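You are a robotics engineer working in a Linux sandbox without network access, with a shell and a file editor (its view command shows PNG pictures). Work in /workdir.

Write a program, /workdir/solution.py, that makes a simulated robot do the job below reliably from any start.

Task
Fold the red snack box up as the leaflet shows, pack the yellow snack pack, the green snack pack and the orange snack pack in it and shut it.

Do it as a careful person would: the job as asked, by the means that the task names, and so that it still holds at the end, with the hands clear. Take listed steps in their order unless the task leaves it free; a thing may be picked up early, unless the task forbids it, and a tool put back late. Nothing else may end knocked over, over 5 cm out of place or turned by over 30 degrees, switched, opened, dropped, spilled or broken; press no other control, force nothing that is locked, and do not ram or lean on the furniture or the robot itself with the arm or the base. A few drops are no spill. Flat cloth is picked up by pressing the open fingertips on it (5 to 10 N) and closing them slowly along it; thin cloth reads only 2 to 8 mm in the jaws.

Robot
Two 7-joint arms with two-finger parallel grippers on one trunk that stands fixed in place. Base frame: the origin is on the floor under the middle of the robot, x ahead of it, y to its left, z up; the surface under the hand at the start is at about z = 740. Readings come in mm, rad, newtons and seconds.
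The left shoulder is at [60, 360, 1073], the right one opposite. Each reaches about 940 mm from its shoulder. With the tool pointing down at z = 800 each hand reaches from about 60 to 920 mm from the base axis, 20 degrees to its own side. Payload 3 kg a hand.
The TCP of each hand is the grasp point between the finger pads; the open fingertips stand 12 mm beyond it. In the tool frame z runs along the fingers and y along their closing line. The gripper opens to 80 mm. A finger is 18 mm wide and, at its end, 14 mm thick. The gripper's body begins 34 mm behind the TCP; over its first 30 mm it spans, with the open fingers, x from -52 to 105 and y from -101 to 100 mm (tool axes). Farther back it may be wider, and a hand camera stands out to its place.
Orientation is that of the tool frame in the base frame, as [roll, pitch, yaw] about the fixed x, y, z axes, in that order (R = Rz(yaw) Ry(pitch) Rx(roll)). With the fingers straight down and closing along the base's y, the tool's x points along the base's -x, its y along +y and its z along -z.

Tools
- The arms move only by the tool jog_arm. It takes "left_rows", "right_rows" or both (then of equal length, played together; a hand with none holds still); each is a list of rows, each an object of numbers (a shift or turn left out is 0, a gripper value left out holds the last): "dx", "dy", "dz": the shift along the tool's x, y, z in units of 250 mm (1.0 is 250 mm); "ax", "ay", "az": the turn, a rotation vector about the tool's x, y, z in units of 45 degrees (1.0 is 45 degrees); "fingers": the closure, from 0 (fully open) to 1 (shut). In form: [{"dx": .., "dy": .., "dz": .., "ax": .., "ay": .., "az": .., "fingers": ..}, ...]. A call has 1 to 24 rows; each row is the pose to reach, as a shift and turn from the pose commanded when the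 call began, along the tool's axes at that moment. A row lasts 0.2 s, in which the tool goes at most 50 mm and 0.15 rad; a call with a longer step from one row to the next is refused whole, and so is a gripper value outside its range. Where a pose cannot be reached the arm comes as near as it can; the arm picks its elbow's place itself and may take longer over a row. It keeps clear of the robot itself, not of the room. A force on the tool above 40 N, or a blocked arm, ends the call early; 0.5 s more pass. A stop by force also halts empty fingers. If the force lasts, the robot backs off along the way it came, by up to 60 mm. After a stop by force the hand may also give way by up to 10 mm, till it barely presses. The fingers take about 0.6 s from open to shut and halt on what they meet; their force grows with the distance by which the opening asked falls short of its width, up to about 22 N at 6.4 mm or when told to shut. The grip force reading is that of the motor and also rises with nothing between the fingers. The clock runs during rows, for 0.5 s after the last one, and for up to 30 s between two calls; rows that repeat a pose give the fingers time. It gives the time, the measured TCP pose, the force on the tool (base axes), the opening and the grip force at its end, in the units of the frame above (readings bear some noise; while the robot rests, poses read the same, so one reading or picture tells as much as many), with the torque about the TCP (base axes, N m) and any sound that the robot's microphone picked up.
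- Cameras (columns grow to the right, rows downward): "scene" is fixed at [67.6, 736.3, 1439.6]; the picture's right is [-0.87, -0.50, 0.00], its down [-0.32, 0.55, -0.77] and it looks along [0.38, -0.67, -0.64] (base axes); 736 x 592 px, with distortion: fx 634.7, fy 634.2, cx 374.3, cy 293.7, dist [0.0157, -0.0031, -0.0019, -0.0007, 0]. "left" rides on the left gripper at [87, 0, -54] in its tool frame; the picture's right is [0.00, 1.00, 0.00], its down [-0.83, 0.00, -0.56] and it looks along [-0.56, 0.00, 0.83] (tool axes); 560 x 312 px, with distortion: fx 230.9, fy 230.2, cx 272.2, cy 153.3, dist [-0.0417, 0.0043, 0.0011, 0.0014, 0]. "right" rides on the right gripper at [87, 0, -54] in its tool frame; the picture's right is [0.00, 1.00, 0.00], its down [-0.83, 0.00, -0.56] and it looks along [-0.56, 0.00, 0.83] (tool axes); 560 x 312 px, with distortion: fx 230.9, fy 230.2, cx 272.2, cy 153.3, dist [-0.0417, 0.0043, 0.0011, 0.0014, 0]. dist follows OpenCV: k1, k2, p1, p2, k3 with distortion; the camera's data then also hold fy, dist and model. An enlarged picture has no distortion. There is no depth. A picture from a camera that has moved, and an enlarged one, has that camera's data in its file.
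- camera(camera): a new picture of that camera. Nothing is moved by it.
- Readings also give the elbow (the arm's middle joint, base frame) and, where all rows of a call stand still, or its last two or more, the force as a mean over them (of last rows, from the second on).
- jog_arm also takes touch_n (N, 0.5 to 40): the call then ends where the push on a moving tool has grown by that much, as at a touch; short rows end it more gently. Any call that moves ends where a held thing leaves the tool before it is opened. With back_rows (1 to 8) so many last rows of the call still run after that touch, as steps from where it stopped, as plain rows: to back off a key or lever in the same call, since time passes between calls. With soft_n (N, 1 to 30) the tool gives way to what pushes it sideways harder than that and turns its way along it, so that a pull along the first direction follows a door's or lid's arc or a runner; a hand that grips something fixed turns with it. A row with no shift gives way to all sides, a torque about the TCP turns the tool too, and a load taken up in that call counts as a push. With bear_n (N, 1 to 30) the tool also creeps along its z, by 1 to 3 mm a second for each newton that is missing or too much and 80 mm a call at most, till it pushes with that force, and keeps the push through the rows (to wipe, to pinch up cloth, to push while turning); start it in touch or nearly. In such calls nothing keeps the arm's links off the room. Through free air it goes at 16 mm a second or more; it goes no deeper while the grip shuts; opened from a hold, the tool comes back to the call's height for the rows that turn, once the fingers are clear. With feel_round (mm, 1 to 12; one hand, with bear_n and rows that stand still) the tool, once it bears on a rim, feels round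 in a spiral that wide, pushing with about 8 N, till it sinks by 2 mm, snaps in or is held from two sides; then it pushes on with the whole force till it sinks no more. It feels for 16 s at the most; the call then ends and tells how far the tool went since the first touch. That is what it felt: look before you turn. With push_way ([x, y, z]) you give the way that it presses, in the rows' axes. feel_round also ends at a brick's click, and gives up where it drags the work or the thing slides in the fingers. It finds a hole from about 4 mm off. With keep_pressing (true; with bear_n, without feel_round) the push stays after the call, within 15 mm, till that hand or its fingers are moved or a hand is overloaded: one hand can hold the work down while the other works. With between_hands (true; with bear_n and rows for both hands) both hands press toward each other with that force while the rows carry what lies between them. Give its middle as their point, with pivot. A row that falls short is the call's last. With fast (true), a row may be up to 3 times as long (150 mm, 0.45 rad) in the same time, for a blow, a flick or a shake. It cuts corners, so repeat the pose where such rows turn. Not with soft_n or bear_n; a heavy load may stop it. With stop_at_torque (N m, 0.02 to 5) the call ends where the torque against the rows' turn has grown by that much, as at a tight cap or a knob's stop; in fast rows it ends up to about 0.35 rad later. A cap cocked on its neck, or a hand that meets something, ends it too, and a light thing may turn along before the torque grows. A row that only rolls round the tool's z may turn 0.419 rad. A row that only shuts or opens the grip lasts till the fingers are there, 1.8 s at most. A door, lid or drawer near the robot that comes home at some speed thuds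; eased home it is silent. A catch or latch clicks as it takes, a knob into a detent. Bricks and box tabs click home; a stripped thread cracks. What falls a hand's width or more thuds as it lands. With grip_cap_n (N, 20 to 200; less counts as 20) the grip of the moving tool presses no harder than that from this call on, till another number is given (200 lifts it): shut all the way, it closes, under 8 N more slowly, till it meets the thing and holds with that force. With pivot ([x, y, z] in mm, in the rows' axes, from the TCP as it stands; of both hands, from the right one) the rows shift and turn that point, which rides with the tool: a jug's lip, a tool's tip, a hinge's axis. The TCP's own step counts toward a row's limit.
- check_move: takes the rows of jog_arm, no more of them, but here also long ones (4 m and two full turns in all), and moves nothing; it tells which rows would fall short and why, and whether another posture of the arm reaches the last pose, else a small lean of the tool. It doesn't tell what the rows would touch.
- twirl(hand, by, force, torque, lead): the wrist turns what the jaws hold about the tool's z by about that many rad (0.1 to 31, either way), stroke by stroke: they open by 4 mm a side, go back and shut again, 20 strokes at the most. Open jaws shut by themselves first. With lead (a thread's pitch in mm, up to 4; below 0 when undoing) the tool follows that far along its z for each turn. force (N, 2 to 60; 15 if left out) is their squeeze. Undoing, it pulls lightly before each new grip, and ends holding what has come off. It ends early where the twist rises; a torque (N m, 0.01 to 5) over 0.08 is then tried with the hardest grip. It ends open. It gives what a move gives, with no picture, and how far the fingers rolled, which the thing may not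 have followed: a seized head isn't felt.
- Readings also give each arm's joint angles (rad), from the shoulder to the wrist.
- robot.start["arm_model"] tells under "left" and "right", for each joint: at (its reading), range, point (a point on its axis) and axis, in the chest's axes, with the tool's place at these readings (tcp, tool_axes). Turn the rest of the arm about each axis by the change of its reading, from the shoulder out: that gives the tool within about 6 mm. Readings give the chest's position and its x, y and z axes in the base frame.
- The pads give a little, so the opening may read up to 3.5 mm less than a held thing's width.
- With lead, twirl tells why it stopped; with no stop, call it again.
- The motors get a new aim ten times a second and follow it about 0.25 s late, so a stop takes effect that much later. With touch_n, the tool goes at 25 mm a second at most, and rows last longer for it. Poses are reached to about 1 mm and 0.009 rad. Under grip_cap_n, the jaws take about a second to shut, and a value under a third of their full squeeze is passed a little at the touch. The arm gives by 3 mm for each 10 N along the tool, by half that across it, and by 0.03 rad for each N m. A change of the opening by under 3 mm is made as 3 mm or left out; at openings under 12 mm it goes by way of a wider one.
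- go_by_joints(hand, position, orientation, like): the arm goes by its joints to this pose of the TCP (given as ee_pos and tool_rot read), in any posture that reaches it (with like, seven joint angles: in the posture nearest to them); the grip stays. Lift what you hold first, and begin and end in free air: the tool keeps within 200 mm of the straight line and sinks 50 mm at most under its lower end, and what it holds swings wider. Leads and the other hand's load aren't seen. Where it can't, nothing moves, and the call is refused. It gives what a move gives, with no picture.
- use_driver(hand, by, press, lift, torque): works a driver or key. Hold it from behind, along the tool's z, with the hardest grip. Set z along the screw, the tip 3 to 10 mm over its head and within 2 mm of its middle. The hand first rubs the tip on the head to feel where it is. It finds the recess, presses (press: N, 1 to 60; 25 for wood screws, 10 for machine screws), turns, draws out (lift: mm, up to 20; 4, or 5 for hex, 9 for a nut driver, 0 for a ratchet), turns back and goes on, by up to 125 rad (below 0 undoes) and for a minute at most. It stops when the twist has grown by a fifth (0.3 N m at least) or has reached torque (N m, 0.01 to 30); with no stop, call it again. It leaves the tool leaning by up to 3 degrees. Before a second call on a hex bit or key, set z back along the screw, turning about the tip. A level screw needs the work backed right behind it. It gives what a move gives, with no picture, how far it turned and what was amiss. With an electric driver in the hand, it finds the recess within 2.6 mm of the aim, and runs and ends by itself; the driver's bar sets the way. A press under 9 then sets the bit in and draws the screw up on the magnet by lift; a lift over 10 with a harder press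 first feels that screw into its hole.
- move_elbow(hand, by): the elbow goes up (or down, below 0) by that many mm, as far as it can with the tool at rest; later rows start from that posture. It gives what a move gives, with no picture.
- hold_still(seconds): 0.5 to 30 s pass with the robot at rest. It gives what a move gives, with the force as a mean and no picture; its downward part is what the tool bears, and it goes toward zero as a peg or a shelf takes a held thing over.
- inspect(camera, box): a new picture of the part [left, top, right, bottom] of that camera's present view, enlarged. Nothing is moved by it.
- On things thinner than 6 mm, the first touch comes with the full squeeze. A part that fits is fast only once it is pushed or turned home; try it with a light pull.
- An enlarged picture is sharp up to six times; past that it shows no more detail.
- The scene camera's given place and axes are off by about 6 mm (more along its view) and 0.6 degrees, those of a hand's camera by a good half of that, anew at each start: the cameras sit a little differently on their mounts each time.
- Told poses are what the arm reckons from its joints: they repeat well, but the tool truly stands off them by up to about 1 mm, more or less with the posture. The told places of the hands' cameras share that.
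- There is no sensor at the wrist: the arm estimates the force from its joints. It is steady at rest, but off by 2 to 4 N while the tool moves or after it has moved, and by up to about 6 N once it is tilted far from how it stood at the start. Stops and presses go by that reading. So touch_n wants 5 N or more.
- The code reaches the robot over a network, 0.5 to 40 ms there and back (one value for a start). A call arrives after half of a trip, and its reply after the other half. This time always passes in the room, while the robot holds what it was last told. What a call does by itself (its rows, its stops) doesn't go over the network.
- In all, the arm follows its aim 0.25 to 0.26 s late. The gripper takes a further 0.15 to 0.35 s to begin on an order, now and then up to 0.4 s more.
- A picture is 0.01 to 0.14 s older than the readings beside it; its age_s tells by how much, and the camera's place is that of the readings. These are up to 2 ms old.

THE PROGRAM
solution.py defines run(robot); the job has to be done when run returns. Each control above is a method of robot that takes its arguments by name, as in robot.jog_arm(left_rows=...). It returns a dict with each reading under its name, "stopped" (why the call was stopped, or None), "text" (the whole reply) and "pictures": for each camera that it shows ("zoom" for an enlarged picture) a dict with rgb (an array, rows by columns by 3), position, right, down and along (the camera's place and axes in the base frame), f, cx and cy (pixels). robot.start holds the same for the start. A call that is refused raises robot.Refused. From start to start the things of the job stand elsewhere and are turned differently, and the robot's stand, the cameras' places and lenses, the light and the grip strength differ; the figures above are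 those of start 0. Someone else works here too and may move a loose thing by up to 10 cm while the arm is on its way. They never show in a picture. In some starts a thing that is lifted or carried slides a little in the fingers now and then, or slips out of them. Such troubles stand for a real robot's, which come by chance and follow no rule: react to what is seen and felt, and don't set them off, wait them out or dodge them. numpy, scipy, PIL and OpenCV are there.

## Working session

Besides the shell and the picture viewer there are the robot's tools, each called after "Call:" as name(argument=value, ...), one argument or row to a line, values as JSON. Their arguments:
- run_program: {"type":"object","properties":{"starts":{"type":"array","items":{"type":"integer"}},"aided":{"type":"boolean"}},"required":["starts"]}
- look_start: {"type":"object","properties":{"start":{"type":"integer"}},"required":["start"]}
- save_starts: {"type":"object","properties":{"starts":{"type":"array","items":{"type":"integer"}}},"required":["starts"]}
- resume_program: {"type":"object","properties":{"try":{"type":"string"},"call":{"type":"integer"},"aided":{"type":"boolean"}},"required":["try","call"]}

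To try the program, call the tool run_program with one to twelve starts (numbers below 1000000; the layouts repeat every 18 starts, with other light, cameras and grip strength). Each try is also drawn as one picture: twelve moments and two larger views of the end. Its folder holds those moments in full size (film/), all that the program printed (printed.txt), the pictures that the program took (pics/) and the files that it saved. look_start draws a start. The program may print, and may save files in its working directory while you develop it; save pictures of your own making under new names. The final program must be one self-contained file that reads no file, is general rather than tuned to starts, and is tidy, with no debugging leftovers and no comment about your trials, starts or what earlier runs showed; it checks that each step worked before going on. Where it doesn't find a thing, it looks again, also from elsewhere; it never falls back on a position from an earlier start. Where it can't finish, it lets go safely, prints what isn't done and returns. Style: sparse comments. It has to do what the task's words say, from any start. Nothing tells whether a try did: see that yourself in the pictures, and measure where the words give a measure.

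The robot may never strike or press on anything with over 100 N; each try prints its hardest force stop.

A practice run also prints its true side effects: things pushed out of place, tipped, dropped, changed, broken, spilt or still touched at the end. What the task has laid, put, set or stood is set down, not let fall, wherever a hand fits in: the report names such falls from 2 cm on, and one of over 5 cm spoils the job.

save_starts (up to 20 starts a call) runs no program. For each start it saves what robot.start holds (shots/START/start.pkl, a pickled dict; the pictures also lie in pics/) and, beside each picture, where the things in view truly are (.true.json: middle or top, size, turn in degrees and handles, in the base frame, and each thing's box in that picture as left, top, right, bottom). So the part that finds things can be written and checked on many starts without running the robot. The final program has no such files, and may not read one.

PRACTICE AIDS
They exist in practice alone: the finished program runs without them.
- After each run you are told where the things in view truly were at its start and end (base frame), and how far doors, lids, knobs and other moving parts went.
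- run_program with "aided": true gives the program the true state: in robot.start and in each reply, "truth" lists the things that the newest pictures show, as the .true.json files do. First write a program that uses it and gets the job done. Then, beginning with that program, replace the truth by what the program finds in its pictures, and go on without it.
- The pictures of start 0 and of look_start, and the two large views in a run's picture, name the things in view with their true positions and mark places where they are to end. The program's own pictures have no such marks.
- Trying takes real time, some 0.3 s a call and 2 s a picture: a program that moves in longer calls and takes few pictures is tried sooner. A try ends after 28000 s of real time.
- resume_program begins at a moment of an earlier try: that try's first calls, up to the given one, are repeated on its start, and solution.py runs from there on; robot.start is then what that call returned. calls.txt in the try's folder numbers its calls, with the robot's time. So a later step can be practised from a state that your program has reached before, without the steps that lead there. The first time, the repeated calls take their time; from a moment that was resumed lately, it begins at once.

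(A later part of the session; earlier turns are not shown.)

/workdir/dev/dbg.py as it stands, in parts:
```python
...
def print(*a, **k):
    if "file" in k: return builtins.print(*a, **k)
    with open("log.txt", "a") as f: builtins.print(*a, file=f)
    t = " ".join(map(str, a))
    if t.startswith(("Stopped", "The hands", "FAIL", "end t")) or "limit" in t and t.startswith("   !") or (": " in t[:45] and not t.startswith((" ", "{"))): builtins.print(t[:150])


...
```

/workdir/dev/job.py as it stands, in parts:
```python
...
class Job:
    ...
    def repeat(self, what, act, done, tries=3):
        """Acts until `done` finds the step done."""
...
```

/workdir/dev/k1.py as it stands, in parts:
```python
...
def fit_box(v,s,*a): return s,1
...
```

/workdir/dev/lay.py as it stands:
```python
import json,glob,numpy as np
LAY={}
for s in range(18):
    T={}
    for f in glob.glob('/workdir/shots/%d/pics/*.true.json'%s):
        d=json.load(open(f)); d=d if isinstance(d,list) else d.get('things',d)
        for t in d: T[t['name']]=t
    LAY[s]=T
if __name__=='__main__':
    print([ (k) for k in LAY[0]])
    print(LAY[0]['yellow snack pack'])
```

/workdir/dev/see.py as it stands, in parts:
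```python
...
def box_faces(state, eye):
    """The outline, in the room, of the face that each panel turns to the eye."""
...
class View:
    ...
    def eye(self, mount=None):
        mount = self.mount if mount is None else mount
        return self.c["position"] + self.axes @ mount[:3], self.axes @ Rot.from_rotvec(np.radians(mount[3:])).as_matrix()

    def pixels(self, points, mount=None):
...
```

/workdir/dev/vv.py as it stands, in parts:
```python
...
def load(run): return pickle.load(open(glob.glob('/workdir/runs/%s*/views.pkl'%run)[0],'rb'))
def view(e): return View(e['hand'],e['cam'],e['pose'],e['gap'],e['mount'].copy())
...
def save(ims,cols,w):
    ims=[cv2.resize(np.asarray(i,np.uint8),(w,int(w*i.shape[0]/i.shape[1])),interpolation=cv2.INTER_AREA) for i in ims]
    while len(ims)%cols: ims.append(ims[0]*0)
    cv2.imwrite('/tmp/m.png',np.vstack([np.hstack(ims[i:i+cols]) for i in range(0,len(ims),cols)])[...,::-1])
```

```bash
cd /workdir/dev && cat job.py dbg.py main.py b.sh vv.py
```

```text
# ---------------------------------------------------------------- the job

PLACE = ("x", "y", "yaw")
SIDES = ("near side", "far side")
EARS = {(su, sv): f"{END[su]} {wall} ear" for su in END for sv, wall in ((-1, "front"), (1, "back"))}
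# distance, yaw and lean of the hands' looks at the box
LOOKS = {"left": ((320, 0, (22, 0)), (430, 0, (12, 0)), (340, -90, (0, -15))),
         "right": ((320, 90, (0, 15)), (400, 90, (0, 0)), (340, 180, (-15, 0)))}
SURVEY = (("left", -40, 320, 0, (22, 0)), ("left", 200, 320, 0, (14, 0)), ("left", 0, 300, -90, (0, -15)), ("left", 40, 320, -180, (0, 0)),
          ("right", -40, 320, 90, (0, 15)), ("right", -200, 320, 180, (-15, 0)), ("right", -90, 300, 90, (0, 0)))
SEARCH = ((-290, 350, 90, (0, 20)), (-290, 380, 180, (-15, 0)), (-260, 350, 90, (0, 0)), (-420, 380, 90, (0, 15)), (0, 380, 90, (0, 15)))


class Job:
    def __init__(self, robot):
        self.b = Bot(robot)
        self.box = {"x": 500.0, "y": 100.0, "z": TABLE + BOARD[2], "yaw": 0.0}
        self.board = None
        self.packs = {}

    @property
    def F(self):
        return Frame((self.box["x"], self.box["y"], self.box["z"]), self.box["yaw"])

    def look(self, hand, target, far, yaw, lean):
        self.b.park("left" if hand == "right" else "right")
        self.b.fly(hand, aim(target, far, yaw, lean))
        return self.b.look(hand)

    def fit(self, view, panels=()):
        state, share = fit_box([view], self.box, PLACE + panels)
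        if share < 0.9:
            state, share = max((state, share), fit_box([view], search_box(view, self.box, panels), PLACE + panels), key=lambda fit: fit[1])
        seen(self, view, state, share, panels)
        if share > 0.8:
            self.box = state
        return share > 0.8

    def see(self, *panels, hand="left", v=40, first=0):
        """Brings the box's place and the angles of these panels up to date."""
        for look in (LOOKS[hand] * 2)[first:]:
            before = self.F
            view = self.look(hand, before.world((0, v, 0)), *look)
            if self.fit(view, panels) and np.linalg.norm(self.F.o - before.o) < 40:
                return view
        raise Trouble("the box is not to be made out")

    def let_go(self):
        """Frees the hands; one that holds the card down does so till the other is clear."""
        b = self.b
        if b.holder:
            with suppress(Trouble):
                b.bear(b.holder, 15, keep_pressing=True)
        for h in sorted(HANDS, key=lambda h: h == b.holder):
            if b.pose(h)[0][2] < 900:
                if h != b.holder:
                    with suppress(Trouble):
                        b.grip(h, min(80, b.opening(h) + 45))
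                        b.shift(h, -45 * b.cmd[h][1][:, 2], 15)
                try:
                    b.release(h)
                except Trouble:
                    with suppress(Trouble):
                        b.shift(h, vec(20, np.sign(SHOULDER[h][1]) * 60, 40), 20)
                        b.release(h)

    def repeat(self, what, act, done, tries=3):
        """Acts until `done` finds the step done."""
        for _ in range(tries):
            try:
                act()
            except Trouble as why:
                print(f"{what}: {why}"); fail(self)
                self.let_go()
            if done():
                return
        raise Trouble(f"could not {what}")

    def survey(self):
        """Finds the blank and the board. The flat blank, seen from many sides, also shows how the cameras really sit."""
        for target in ((500, 150), (500, -20), (620, 150), (440, 300)):
            overview = self.look("left", vec(*target, self.box["z"]), 430, 0, (12, 0))
            if self.fit(overview):
                break
        self.see()
        self.box["z"] = feel_board(self.b, self.F)
        for _ in range(3):
            views = [self.look(hand, self.F.world((0, v, 0)), *look) for hand, v, *look in SURVEY]
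            state, share = fit_box(views, self.box, PLACE, HANDS); seen(self, views[-1], state, share, ()); print(self.b.mounts)
            if share > 0.9:
                self.box = state
                self.board = find_board([overview] + views, self.F.o)[1]; rep(self, "board")
                return
            self.see()
        raise Trouble("the blank is not to be made out")

    def spot(self, name, views):
        """Goes through the views until one shows the whole pack; tells whether it was seen at all."""
        self.packs.pop(name, None)
        for view, centre, reach in views:
            for other in PACKS:
                P, whole = find_pack(view, other, centre, reach)
                known = self.packs.get(other)
                if P and (whole or not known or np.linalg.norm(P.o - known.o) > 40):
                    self.packs[other] = P
                if whole and other == name:
                    views = None
            rep(self, "packs")
            if views is None:
                break
        return name in self.packs

    def search(self, name):
        places = [(self.F.world((0, v, 0)), look) for v, *look in SEARCH]
        if name not in self.packs and not self.spot(name, ((self.look("right", at, *look), at, 320) for at, look in places)):
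            raise Trouble(f"the {name} pack is not to be found")
        return self.packs[name]

    def close_in(self, name):
        """Brings the right hand over a pack; returns the pack's frame as seen from there."""
        for _ in range(3):
            P = self.search(name)
            leans = ((0, 0), (0, 22), (22 if P.o[0] < 470 else -22, 0))
            if self.spot(name, ((self.look("right", P.o, 230, wrap(P.yaw, 90, 180), lean), P.o, 200) for lean in leans)):
                return self.packs[name]
        raise Trouble(f"the {name} pack is not to be made out")

    def work_place(self, room, lane=0):
        """A place for the box that is clear of the leaflet and in easy reach, with the packs `room` before its middle
        and `lane` more where a finger has to come down."""
        self.packs.clear()
        u, v, _ = self.board.local(np.vstack([self.search(name).world(PACK_RIM) for name in PACKS])).T
        near = np.clip(392 - self.board.o[0], -70, -48)
        least = (v + room + lane * (np.abs(u - near) < 45)).max()
        liked = self.board.local((self.box["x"], min(self.box["y"], 150), 0))[1]
        return self.board.sub((near, max(least, liked), 0), 0)

    def place_blank(self):
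        goal = self.work_place(212, 34); print("goal", goal.o, goal.yaw)

        def drag():
            u, v, _ = goal.local(self.F.o)
            drag_blank(self.b, [self.F, goal.sub((u, max(v, 0), 0), self.F.yaw - goal.yaw), goal.sub((0, max(v, 0), 0), 0), goal])
            self.box.update(x=goal.o[0], y=goal.o[1], yaw=goal.yaw)

        def there():
            self.see()
            u, v, _ = goal.local(self.F.o)
            return abs(u) < 10 and -5 < v < 20 and abs(self.F.yaw - goal.yaw) < 4

        if not there():
            self.repeat("draw the blank clear", drag, there, 5)

    def stand_up(self, su, kind, v, hinge, width, least):
        name = f"{END[su]} {kind}"
        loose = (EARS[su, -1], EARS[su, 1]) if kind == "side" else ()

        def upright():
            self.box.update({name: 85, **dict.fromkeys(loose, -30)})
            self.see(name, *loose, v=max(v, 0) + 20)
            return self.box[name] > least

        self.repeat(f"stand the {name} up", lambda: fold_lengthwise(self.b, self.F, su, v, hinge, width), upright)

    def fold_sides(self):
        for su in END:
            self.stand_up(su, "side", -30, 86.5, 48.5, 78)

    def fold_ears(self):
        shares = {"right": [(-1, -1), (1, -1)], "left": [(1, 1)]}
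        in_reach = np.linalg.norm(self.F.world((-66, 125, 0))[:2] - SHOULDER["right"]) < 785
        shares["right" if in_reach else "left"].append((-1, 1))
        self.box.update(dict.fromkeys(EARS.values(), -30))
        for h, corners in shares.items():
            def due():
                return [(*corner, self.box[EARS[corner]]) for corner in corners if self.box[EARS[corner]] < 78]

            def turned():
                self.box.update({EARS[corner]: 90 for corner in corners})
                view = self.see(*SIDES, v=0)
                self.box.update({EARS[corner]: ear_angle(view, self.box, EARS[corner]) for corner in corners}); rep(self, "ears")
                return not due()

            self.repeat("turn the ears in", lambda: fold_ears(self.b, h, self.F, due()), turned)

    def fold_front(self):
        def locked():
            self.box.update(front=90, rim=90, inner=90)
            self.see("front", v=0)
            return self.box["front"] > 82

        self.repeat("lock the front wall", lambda: fold_front(self.b, self.F, self.box.get("front", 0) > 28), locked, 4)
        self.repeat("seat the front wall", lambda: seat_front(self.b, self.F), locked)

    def stow(self, name, v, goal):
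        def carry():
            P = self.close_in(name)
            others = [Q.world(PACK_RIM) for Q in self.packs.values() if Q is not P]
            offset, gap = plan_grip(P, np.vstack(others + [self.F.world(TRAY_RIM)])); print("offset", offset, gap)
            on_board = (np.abs(self.board.local(P.o)[:2]) < vec(*BOARD[:2]) / 2).all()
            move_pack(self.b, P, offset, gap, 0 if on_board else -BOARD[2], self.F, v)

        def place():
            return self.F.local(self.packs[name].o)

        def lies_inside():
            return (self.spot(name, ((self.see(hand="right", v=0, first=k), self.F.o + 3 * Z, 150) for k in range(3)))
                    and (np.abs(place()[:2]) < (11, 75)).all() and abs(wrap(self.packs[name].yaw - self.F.yaw, 0, 180)) < 12)

        self.repeat(f"pack the {name} pack", carry, lies_inside, 5)
        self.repeat(f"push the {name} pack home", lambda: push_pack(self.b, self.F, place()[1], goal), lambda: lies_inside() and place()[1] < goal + 10)

    def pack(self):
        if self.box["y"] > 170:
            self.move_tray(*self.work_place(150).o[:2])
        for name, v, goal in zip(PACKS, (26, 26, 60), (-44, 0, 44)):
            self.stow(name, v, goal)

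    def move_tray(self, x, y):
        goal = Frame((x, y, self.box["z"]), self.board.yaw)

        def draw():
            draw_tray(self.b, self.F, goal)
            self.box.update(x=x, y=y, yaw=goal.yaw)

        def there():
            self.see(v=150)
            return np.linalg.norm(self.F.o - goal.o) < 15

        if np.linalg.norm(self.F.o - goal.o) > 15:
            self.repeat("draw the tray into reach", draw, there)

    def fold_lid(self):
        x, y, _ = self.board.o
        self.move_tray(x - 70, max(y - 265, -80))
        for su in END:
            self.stand_up(su, "wing", 205, 82, 39, 85)

        def creased():
            self.box["flap"] = 70
            self.see("flap", v=230)
            return self.box["flap"] > 58

        self.repeat("crease the flap", lambda: crease_flap(self.b, self.F), creased)
        if self.box["x"] < 420:
            self.move_tray(min(x + 10, 460), self.box["y"])

    def shut(self):
        def close():
            raise_lid(self.b, self.F)
            close_lid(self.b, self.F)

        def closed():
            self.box.update(back=90, lid=90, flap=88)
            self.see("back", "lid", v=0)
            return self.box["back"] + self.box["lid"] > 175

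        self.repeat("shut the lid", close, closed, 1)


def run(robot):
    job = Job(robot)
    steps = [("find the blank", job.survey), ("draw the blank clear", job.place_blank),
             ("fold the sides", job.fold_sides), ("fold the ears", job.fold_ears), ("lock the front wall", job.fold_front),
             ("pack the snacks", job.pack), ("fold the wings and the flap", job.fold_lid), ("shut the lid", job.shut)]
    steps = resume(job, steps)
    try:
        while steps:
            mark(job, steps[0][0])
            steps[0][1]()
            steps.pop(0)
    except Trouble as why:
        print(f"Stopped: {why}. Not done: {', '.join(name for name, _ in steps)}.")
    try:
        job.let_go()
        for h in HANDS:
            job.b.park(h)
    except Trouble as why:
        print(f"The hands are not parked: {why}")
    finish(job)

SHORT = {"left side": "nS", "right side": "fS", "left front ear": "nFE", "right front ear": "fFE", "left back ear": "nBE", "right back ear": "fBE",
         "front wall": "FW", "wall top": "WT", "inner wall": "IW", "back wall": "BW", "lid": "LID", "left lid wing": "nW", "right lid wing": "fW", "lid flap": "FL"}


import builtins
def print(*a, **k):
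    if "file" in k: return builtins.print(*a, **k)
    with open("log.txt", "a") as f: builtins.print(*a, file=f)
    t = " ".join(map(str, a))
    if t.startswith(("Stopped", "The hands", "FAIL", "end t")) or "limit" in t and t.startswith("   !") or (": " in t[:45] and not t.startswith((" ", "{"))): builtins.print(t[:150])


def _trace(self, part, opts):
    self.ncall = getattr(self, "ncall", 0) + 1
    t = self.now["text"]
    head = t[:t.find("t: ")].strip() if not t.startswith("t: ") else ""
    tail = [l for l in t.split("\n") if not l.startswith(("t:", "left_", "right_", "chest", "left joints", "right joints"))]
    msg = " ".join(l for l in tail if not l.startswith("stops so far"))
    if "bear_n" in opts and not self.now["stopped"]: msg = t[t.find("heard"):].split("\n")[0] if "heard" in t else ""
    if "held thing left" in msg and len(msg) < 125: msg = "(left tool)"
    E = self.__dict__.setdefault("E", {})
    with open("joints.txt", "a") as f:
        for h in part: f.write("%.1f %s %s\n" % (self.now["t"], h, " ".join("%.3f" % x for x in (*self.now[h + "_joint angles"], *self.now[h + "_elbow"], *self.pose(h)[0], *yaw_lean(self.pose(h)[1], h)))))
    for h in HANDS:
        e = np.array(self.now[h + "_elbow"]); p = self.pose(h)[0]
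        sh = vec(60, 360 if h == "left" else -360, 1073); w = p - 210 * self.pose(h)[1][:, 2]
        ax = (w - sh) / np.linalg.norm(w - sh); r = e - sh - ax * ((e - sh) @ ax); up = Z - ax * ax[2]
        sw = np.degrees(np.arctan2(np.cross(up, r) @ ax, up @ r)) * (-1 if h == "left" else 1)
        if abs(sw) > 40 and abs(sw - E.get(h, 0)) > 10:
            print("   elbow t=%.0f %s swing %.0f at %s" % (self.now["t"], h, sw, e.round())); E[h] = sw
    if "heard" in t: print("   HEARD", t[t.find("heard"):].split("\n")[0]); msg = msg.replace("heard", "")
    if "passed its limit" in msg: msg = msg[:msg.find("(the read")] + " L%s R%s" % (self.force("left"), self.force("right"))
    if msg and msg != "(left tool)" and "click" not in msg and not ("touch_n" in opts and "as much as was asked" in msg and len(msg) < 175):
        print("   ! t=%.1f" % self.now["t"], msg[:260])
    for h, v in part.items():
        e = self.pose(h)[0] - v[-1][0]
        if not self.now["stopped"] and np.linalg.norm(e) > 16:
            print("   ! t=%.1f" % self.now["t"], h, "off by", e, "F", self.force(h))
Bot.trace = _trace


def truth(b):
    T = b.__dict__.setdefault("T", {})
    b.fresh = set()
    for t in b.now.get("truth") or []:
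        n = t["name"].replace("red snack box ", "").replace("order box ", "").replace("red snack ", "").replace(" snack pack", "")
        T[n] = t; b.fresh.add(n)
    return T


def true_frame(b):
    t = truth(b)["box"]
    return Frame((t["centre"][0], t["centre"][1], 752), t["yaw"])


GAPS = True
def st(b, tag, h=None, F=None, tip=TIP):
    T = truth(b); L0 = b.__dict__.setdefault('L0', {})
    s = "%s t=%.0f" % (tag, b.now["t"])
    if h:
        s += " %s F%s" % ((F or ROOM).local(b.point(h, tip)), b.force(h))
        if GAPS: s += " gap %.1f/%.0fN" % (b.opening(h), b.now[h + "_grasp_force"])
    if "box" in T:
        s += " box %d,%d,%d y%d t%d" % (*T["box"]["centre"], T["box"]["yaw"], T["box"]["tilt"])
    s += " " + " ".join("%s=%.0f" % (SHORT[n], T[n]["now"]) for n in SHORT if n in b.fresh and (abs(T[n]["now"] - L0.get(n, 0)) > 1.5 or tag == "end"))
    L0.update({n: T[n]["now"] for n in SHORT if n in b.fresh and abs(T[n]["now"] - L0.get(n, 0)) > 1.5})
    if "lid" in b.fresh and "back wall" not in b.fresh and "box" in T:
        p = true_frame(b).local(T["lid"]["centre"]); L = T["lid"]["now"]
        s += " bw~%.0f" % (np.degrees(np.arctan2(p[2] - 1.5, p[1] - 91.8) - np.arctan2(86.5 * cs(L)[1], 49 + 86.5 * cs(L)[0])))
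    print(s)


def snap(b, at=None, size=200, cam="scene"):
    if at is None:
        b.now.update(b.robot.camera(camera=cam))
        return b.now["pictures"][cam]
    if not hasattr(b, "scene"):
        b.scene = b.robot.start.get("pictures", {}).get("scene") or snap(b)
    c = b.scene
    d = np.asarray(at, float) - c["position"]
    z = d @ c["along"]
    u, v = c["cx"] + c["f"] * (d @ c["right"]) / z, c["cy"] + c["f"] * (d @ c["down"]) / z
    r = c["f"] * size / z
    box = [max(0, u - r), max(0, v - 0.8 * r), min(736, u + r), min(592, v + 0.8 * r)]
    b.now.update(b.robot.inspect(camera="scene", box=[int(x) for x in box]))
    return b.now["pictures"]["zoom"]


from scipy.spatial import cKDTree


def _box(x, y, z, s=7):
    g = [np.linspace(a, c, max(2, int((c - a) / s) + 1)) for a, c in (x, y, z)]
    P = np.stack(np.meshgrid(*g, indexing="ij"), -1)
    m = np.ones(P.shape[:3], bool); m[1:-1, 1:-1, 1:-1] = False
    return P[m]


_a = np.radians(np.arange(0, 360, 10))
_BODY = np.vstack([_box((-30, 30), (-101, 101), (-100, -34)), _box((-52, -30), (-25, 25), (-100, -34)), _box((30, 115), (-22, 22), (-90, -45))] +
                  [np.c_[55 * np.cos(_a), 55 * np.sin(_a), np.full(36, z)] for z in range(-270, -100, 10)])


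def hand_points(p, R, gap):
    f = [_box((-9, 9), sorted((s * gap / 2, s * (gap / 2 + w))), z, 5) for s in (-1, 1) for w, z in ((14, (-8, 12)), (25, (-34, -20)))]
    return p + np.vstack([_BODY] + f) @ R.T


def _clear(self, part):
    worst = (1e9, 0)
    n = len(next(iter(part.values())))
    for k in sorted(set(range(0, n, 3)) | {n - 1}):
        P = []
        for h in HANDS:
            p, R, g = part[h][k] if h in part else (*self.pose(h), None)
            P.append((p, R, self.now[h + "_opening"] if g is None else g))
        if np.linalg.norm(P[0][0] - P[1][0]) > 400: continue
        d = cKDTree(hand_points(*P[0])).query(hand_points(*P[1]), distance_upper_bound=40)[0].min()
        worst = min(worst, (d, k))
    if worst[0] < 6: print("   HANDS %.0f mm apart, row %d, t=%.1f" % (*worst, self.now["t"]))


def _trace2(self, part, opts):
    _trace(self, part, opts); _clear(self, part)
Bot.trace = _trace2


def tag(b, name):
    pass


np.set_printoptions(precision=1, suppress=True)
Bot.force = lambda self, h: np.array(self.now[h + "_ft_force"], float)
_call = Bot.call
def _call2(self, tool, **a):
    self.n = getattr(self, "n", 0) + 1
    _call(self, tool, **a); truth(self)
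Bot.call = _call2
import pickle, copy
LOG = []
_look = Bot.look
def _look2(self, h):
    v = _look(self, h)
    LOG.append(dict(hand=h, cam=v.c, pose=self.pose(h), gap=self.opening(h), mount=self.mounts[h].copy(), truth=copy.deepcopy(truth(self)), n=self.n, stage=getattr(self, "stage", "")))
    return v
Bot.look = _look2
NAMES = {n.replace("left", "near").replace("right", "far").replace("lid wing", "wing").replace("lid flap", "flap").replace("front wall", "front").replace("wall top", "rim").replace("inner wall", "inner").replace("back wall", "back"): n for n in SHORT}


def seen(job, view, state, share, panels):
    b = job.b; T = truth(b)
    LOG[-1].update(before=dict(job.box), state=dict(state), share=share, panels=panels)
    s = "SEE#%d %s share %.2f at %.1f %.1f %.1f" % (len(LOG) - 1, view.hand[0], share, state["x"], state["y"], state["yaw"])
    if "box" in T:
        s += " err %.1f %.1f %.1f" % (state["x"] - T["box"]["centre"][0], state["y"] - T["box"]["centre"][1], state["yaw"] - T["box"]["yaw"])
    print(s, " ".join("%s=%.0f(%s)" % (SHORT[NAMES[n]], state[n], "%.0f" % T[NAMES[n]]["now"] if NAMES[n] in T else "?") for n in panels))


def rep(job, what):
    T = truth(job.b)
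    if what == "board":
        t = T.get("board"); print("board", job.board.o, job.board.yaw, t and (t["centre"], t["yaw"]))
    elif what == "ears":
        print("EARS", " ".join("%s=%.0f(%.0f)" % (SHORT[NAMES[n]], job.box[n], T[NAMES[n]]["now"] if NAMES[n] in T else -999) for n in EARS.values()))
    else:
        print("PACKS#%d" % (len(LOG) - 1), " | ".join("%s %s" % (n[0], job.F.local(P.o)[:2].round()) + (" err %s %.0f" % ((P.o - T[n]["centre"])[:2].round(), wrap(P.yaw - T[n]["yaw"], 0, 180)) if n in T else "") for n, P in job.packs.items()))


def fail(job):
    st(job.b, "FAIL call %d" % job.b.n); snap(job.b, job.F.world((0, 50, 40)), 260)


def mark(job, name):
    b = job.b; b.stage = name
    print("=== %s call %d t=%.0f" % (name, getattr(b, "n", 0), b.now["t"]))
    print("#STATE", repr(dict(step=name, box={k: round(float(v), 2) for k, v in job.box.items()}, mounts={h: m.round(3).tolist() for h, m in b.mounts.items()},
                          board=job.board and (job.board.o.round(1).tolist(), job.board.yaw), packs={n: (P.o.round(1).tolist(), round(P.yaw, 1)) for n, P in job.packs.items()})), file=open("states.txt", "a"))


RESUME = None
def resume(job, steps):
    if RESUME:
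        job.box = dict(RESUME["box"]); job.board = Frame(*RESUME["board"]); job.packs = {n: Frame(*p) for n, p in RESUME["packs"].items()}
        for h in HANDS: job.b.mounts[h][:] = RESUME["mounts"][h]
        steps = steps[[n for n, _ in steps].index(RESUME["step"]):]
    return steps[:[n for n, _ in steps].index(UNTIL) + 1] if UNTIL else steps
UNTIL = None


def finish(job):
    snap(job.b, job.F.world((0, 0, 30)), 170); st(job.b, "end")
    pickle.dump(LOG, open("views.pkl", "wb"))

_inner = run
def run(robot):
    try: _inner(robot)
    except Exception:
        pickle.dump(LOG, open("views.pkl", "wb")); raise
#!/bin/bash
# b.sh [run step] [until]: debug build, optionally resuming a step of a run
cd /workdir/dev
cat lib.py see.py fold.py pack.py lid.py job.py dbg.py main.py > ../solution.py
if [ -n "$1" ]; then
  d=$(ls -d ../runs/$1* | head -1)
  echo "RESUME = $(grep "'step': '$2" $d/states.txt | head -1 | cut -c8-)" >> ../solution.py
  grep "=== $2" $d/log.txt $d/printed.txt -h -s
fi
[ -n "$3" ] && echo "UNTIL = '$3'" >> ../solution.py
python3 -m py_compile ../solution.py
import pickle,glob,sys
for f in ('lib.py','see.py','fold.py','pack.py'): exec(open(f).read())
np.set_printoptions(precision=1,suppress=True)
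def load(run): return pickle.load(open(glob.glob('/workdir/runs/%s*/views.pkl'%run)[0],'rb'))
def view(e): return View(e['hand'],e['cam'],e['pose'],e['gap'],e['mount'].copy())
def crop(V,im,c,r):
    p=V.pixels(np.array([c],float))[0].astype(int); im=cv2.copyMakeBorder(im,r,r,r,r,cv2.BORDER_CONSTANT); return im[p[1]:p[1]+2*r,p[0]:p[0]+2*r]
def masks(V):
    C=V.colours(); m=(V.rgb*0.35).astype(np.uint8)
    for n,c in (('yellow',(255,255,0)),('green',(0,255,0)),('orange',(255,120,0))): m[C[n]]=c
    return m
def save(ims,cols,w):
    ims=[cv2.resize(np.asarray(i,np.uint8),(w,int(w*i.shape[0]/i.shape[1])),interpolation=cv2.INTER_AREA) for i in ims]
    while len(ims)%cols: ims.append(ims[0]*0)
    cv2.imwrite('/tmp/m.png',np.vstack([np.hstack(ims[i:i+cols]) for i in range(0,len(ims),cols)])[...,::-1])
```

```bash
cd /workdir/dev; ls /workdir/runs | tail -12; cat k1.py; python3 lay.py
```

```text
063: starts 2,3,6,7 shut OK (2: final look failed); 1: box not found at start; 5: push pack out of reach. to fix: see log.txt of 063
057_start5
058_start5
059_start0
060_start0
061_start0
062_start5
063_start1
063_start2
063_start3
063_start5
063_start6
063_start7
import sys; from fake import *
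from lay import LAY
for f in ('lib.py','see.py','fold.py','pack.py','lid.py','job.py'): exec(open(f).read())
def st(*a): pass
seen=rep=fail=finish=st
def resume(j,s): return s
def mark(j,n): j.b.robot.tag=n.split()[0]+'-'+n.split()[-1]; j.stage=j.b.robot.tag
Bot.trace=lambda *a:None
Bot.look=lambda *a:None
def tagged(name):
    f=globals()[name]
    def g(b,*a,**k):
        old=b.robot.tag; b.robot.tag=old+'/'+name+''.join(str(x) for x in a[1:2] if isinstance(x,int))+(a[0][0] if isinstance(a[0],str) else '')
        try: return f(b,*a,**k)
        finally: b.robot.tag=old
    globals()[name]=g
for n in 'drag_blank fold_lengthwise fold_ears fold_front seat_front crease_flap draw_tray raise_lid close_lid push_pack'.split(): tagged(n)
_mp=move_pack
def move_pack(b,P,o,g,fl,F,v):
    _mp(b,P,o,g,fl,F,v); n=min(TRUE,key=lambda n:np.linalg.norm(TRUE[n].o-P.o)); TRUE[n]=F.sub((0,v,0),0)
_pp=push_pack
def push_pack(b,F,v,g):
    _pp(b,F,v,g); n=min(TRUE,key=lambda n:np.linalg.norm(TRUE[n].o-F.world((0,v,0)))); TRUE[n]=F.sub((0,g,0),0)
def fit(self,view,panels=()):
    if not hasattr(self,'init'): self.init=1; t=L['red snack box']; self.box.update(x=t['centre'][0],y=t['centre'][1],yaw=t['yaw'])
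    for p in panels: self.box[p]=90 if p!='flap' else 70
    return True
Job.fit=fit
def find_pack(v,n,*a): return TRUE[n],True
def ear_angle(*a): return 90
def fit_box(v,s,*a): return s,1
def find_board(*a):
    t=L.get('order box board') or dict(centre=[445,220 if S==2 else 120]); return 1,Frame((*t['centre'][:2],752),0)
_print=print
def one(s):
    global L,TRUE,S,print
    S=s; L=LAY[s]; TRUE={n:Frame((*L[n+' snack pack']['centre'][:2],752),L[n+' snack pack']['yaw']) for n in PACKS}
    out=[]; print=lambda *a:out.append(' '.join(map(str,a))) if not str(a[0]).startswith(('{','offset')) else 0
    r=Fake(); run(r); print=_print
    r.report('%d t=%.0f %s'%(s,r.t,' '.join(out)))
np.set_printoptions(precision=0,suppress=True)
from multiprocessing import Pool
with Pool(2) as p: p.map(one,[int(a) for a in sys.argv[1:]])
['red snack box', 'yellow snack pack', 'red snack box inside', 'green snack pack', 'orange snack pack', 'order box leaflet', 'red snack box right back ear', 'red snack box right side', 'red snack box right lid wing', 'red snack box inner wall', 'red snack box back wall', 'red snack box wall top', 'order box board', 'red snack box lid', 'red snack box right front ear', 'red snack box front wall']
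{'name': 'yellow snack pack', 'centre': [572.0, -180.0, 762.0], 'size': [120.0, 42.0, 20.0], 'yaw': -95.0, 'tilt': 0, 'foot_top_z': [752.0, 772.0], 'box': [-10, 29, 89, 71]}
```

```bash
cd /workdir/dev && cat ../runs/063_start1/log.txt | head -30; ls ../runs/063_start1 ../shots; cat > v13.py <<'E'
from vv import *
L=load(sys.argv[1]); ims=[]
for i in map(int,sys.argv[2:]):
    e=L[i]; V=view(e); im=V.rgb.clip(0,255).astype(np.uint8).copy()
    cv2.drawContours(im,cv2.findContours(V.red,cv2.RETR_LIST,cv2.CHAIN_APPROX_NONE)[0],-1,(0,255,0),2)
    if 'state' in e:
        for f in box_faces(e['state'],V.eye()[0]): cv2.polylines(im,[V.pixels(f).astype(np.int32)],True,(0,0,255),1)
    ims+= [im, np.repeat((V.redness.clip(0,0.7)*360)[...,None],3,2)]
save(ims,2,800)
E
python3 v13.py 063_start1 0 4
```

```text
=== find the blank call 0 t=0
SEE#0 l share 0.66 at 434.3 114.3 -0.9 err -1.7 -7.7 -0.9 
SEE#1 l share 0.63 at 434.7 117.4 -0.8 err -1.3 -4.6 -0.8 
SEE#2 l share 0.84 at 436.0 115.3 -0.8 err -0.0 -6.7 -0.8 
SEE#3 l share 0.48 at 438.3 114.8 -0.7 err 2.3 -7.2 -0.7 
SEE#4 l share 0.67 at 437.7 114.5 -0.6 err 1.7 -7.5 -0.6 
SEE#5 l share 0.59 at 429.1 126.9 -0.6 err -6.9 4.9 -0.6 
SEE#6 l share 0.49 at 438.6 114.7 -0.7 err 2.6 -7.3 -0.7 
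SEE#7 l share 0.71 at 437.8 114.1 -0.6 err 1.8 -7.9 -0.6 
SEE#8 l share 0.58 at 428.9 126.9 -0.6 err -7.1 4.9 -0.6 
Stopped: the box is not to be made out. Not done: find the blank, draw the blank clear, fold the sides, fold the ears, lock the front wall, pack the snacks, fold the wings and the flap, shut the lid.
end t=29 box 436,122,753 y0 t0 nBE=0 fBE=0 FW=-0 WT=-0 IW=0 BW=-0 LID=0 nW=0 fW=0 FL=0
../runs/063_start1:
calls.txt
film.png
log.txt
printed.txt
solution.py
states.txt
views.pkl

../shots:
0
1
10
11
12
13
14
15
16
17
2
3
4
5
6
7
8
9
```

View /tmp/m.png

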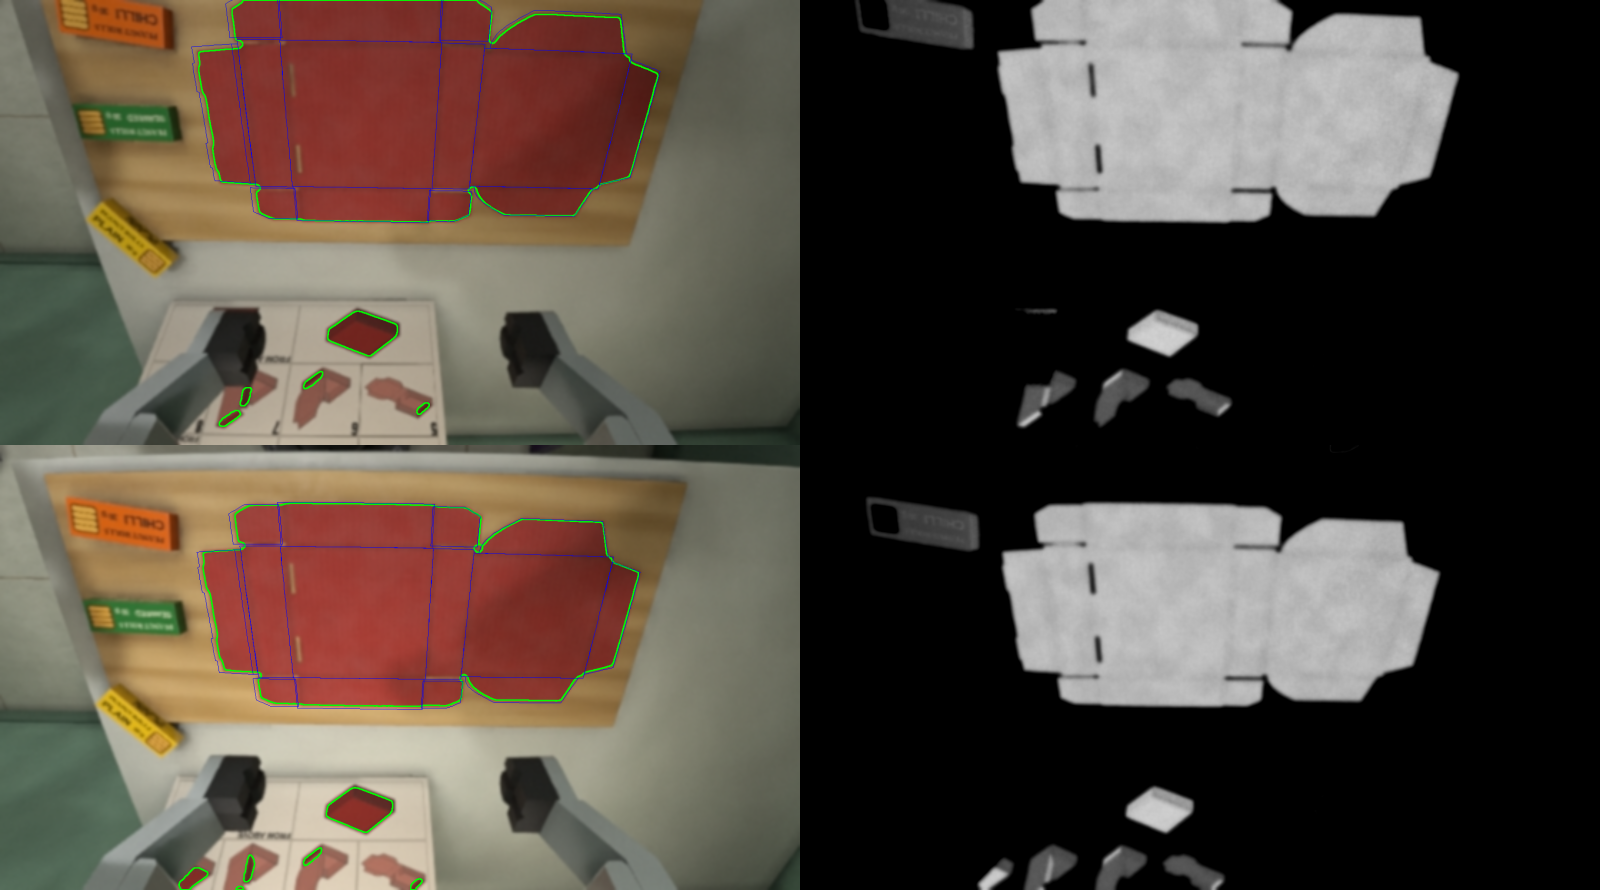

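```bash
cd /workdir/dev && cat > v14.py <<'E'
from vv import *
L=load('063_start1')
for n,t in L[4]['truth'].items(): print(n,t['centre'],t['size'])
L0=load('063_start3')
for n,t in L0[1]['truth'].items(): print(n,t['centre'],t['size'])
V=[view(e) for e in L]
m=np.zeros(6)
for v in V: v.mount=m
print(fit_box(V,L[4]['state'],('x','y','yaw'),('left',)),m)
for i in range(len(L)):
    v=view(L[i]); print(i, fit_box([v],L[i]['state'],('x','y','yaw'),('left',)),v.mount)
E
python3 v14.py; grep -h "^{'left" ../runs/0[56]*/log.txt ../runs/05*/printed.txt
```

```text
box [436.0, 122.0, 753.0] [173.0, 183.0, 3.0]
yellow [596.0, -211.0, 762.0] [120.0, 42.0, 20.0]
{'left': array([-3.9, -0.9, -1.6,  0.4,  0.3, -0.7]), 'right': array([-1.5, -5.8, -2.2, -0.4,  0.3, -0.1])}
{'left': array([ 4.9,  0.6,  6. , -0.2,  0.1,  0.1]), 'right': array([ 1. ,  0.6, -3. ,  0.1, -0.1, -0.1])}
{'left': array([ 4.9,  1.4, -2.7,  0.2, -0.4, -0.1]), 'right': array([ 1.7, -1.3, -1.1, -0.1, -0.1,  0.2])}
{'left': array([2.1, 5. , 3.3, 0. , 0. , 0.3]), 'right': array([-1.4, -0.8, -0.2, -0.1,  0.3,  0.2])}
{'left': array([ 0.2,  1.2, -1.7, -0.1, -0.1, -0. ]), 'right': array([-0.1, -1.5, -1.9, -0.2,  0.1,  0. ])}
{'left': array([4.5, 1.8, 6.8, 0. , 0.1, 0.1]), 'right': array([-0.1, -0.6, -1.3, -0.1,  0. ,  0.2])}
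{'left': array([ 3.4,  1.4, -3.8,  0.5,  0.1,  0.1]), 'right': array([-0.6, -1. ,  2.7, -0.4,  0.1, -0.1])}
{'left': array([-0.8,  1.5,  1.2,  0.2,  0.1, -0.2]), 'right': array([-4.5, -2.7,  3.3, -0.2, -0.2, -0.4])}
{'left': array([ 0.3,  1.3,  2.3,  0.1, -0.1, -0.2]), 'right': array([-0.9, -1.1, -5.4,  0. ,  0. , -0.3])}
{'left': array([ 4.8,  0.9,  6. , -0.2,  0.1,  0.2]), 'right': array([ 1.3,  0.5, -3.2,  0. , -0.1, -0. ])}
{'left': array([ 5. ,  1. , -2.5,  0.2, -0.4, -0.1]), 'right': array([ 1.8, -1.5, -1.2, -0.2, -0.1,  0.2])}
{'left': array([-1.1,  1.2,  1.3,  0.1,  0.1, -0.2]), 'right': array([-4.2, -2.9,  3.6, -0.3, -0.3, -0.3])}
{'left': array([ 0.3,  0.7,  2.5,  0. , -0.2, -0.2]), 'right': array([-0.6, -1.2, -5. ,  0.1, -0. , -0.3])}
{'left': array([ 4.8,  0.9,  5.8, -0.2,  0.1,  0.2]), 'right': array([ 1. ,  0.6, -3.1,  0. , -0.1, -0. ])}
{'left': array([ 4.9,  1. , -2.7,  0.2, -0.4, -0.2]), 'right': array([ 1.1, -1.5, -1.1, -0.1, -0. ,  0.1])}Traceback (most recent call last):
  File "/workdir/dev/v14.py", line 3, in <module>
    for n,t in L[4]['truth'].items(): print(n,t['centre'],t['size'])
                                              ~^^^^^^^^^^
KeyError: 'centre'
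```

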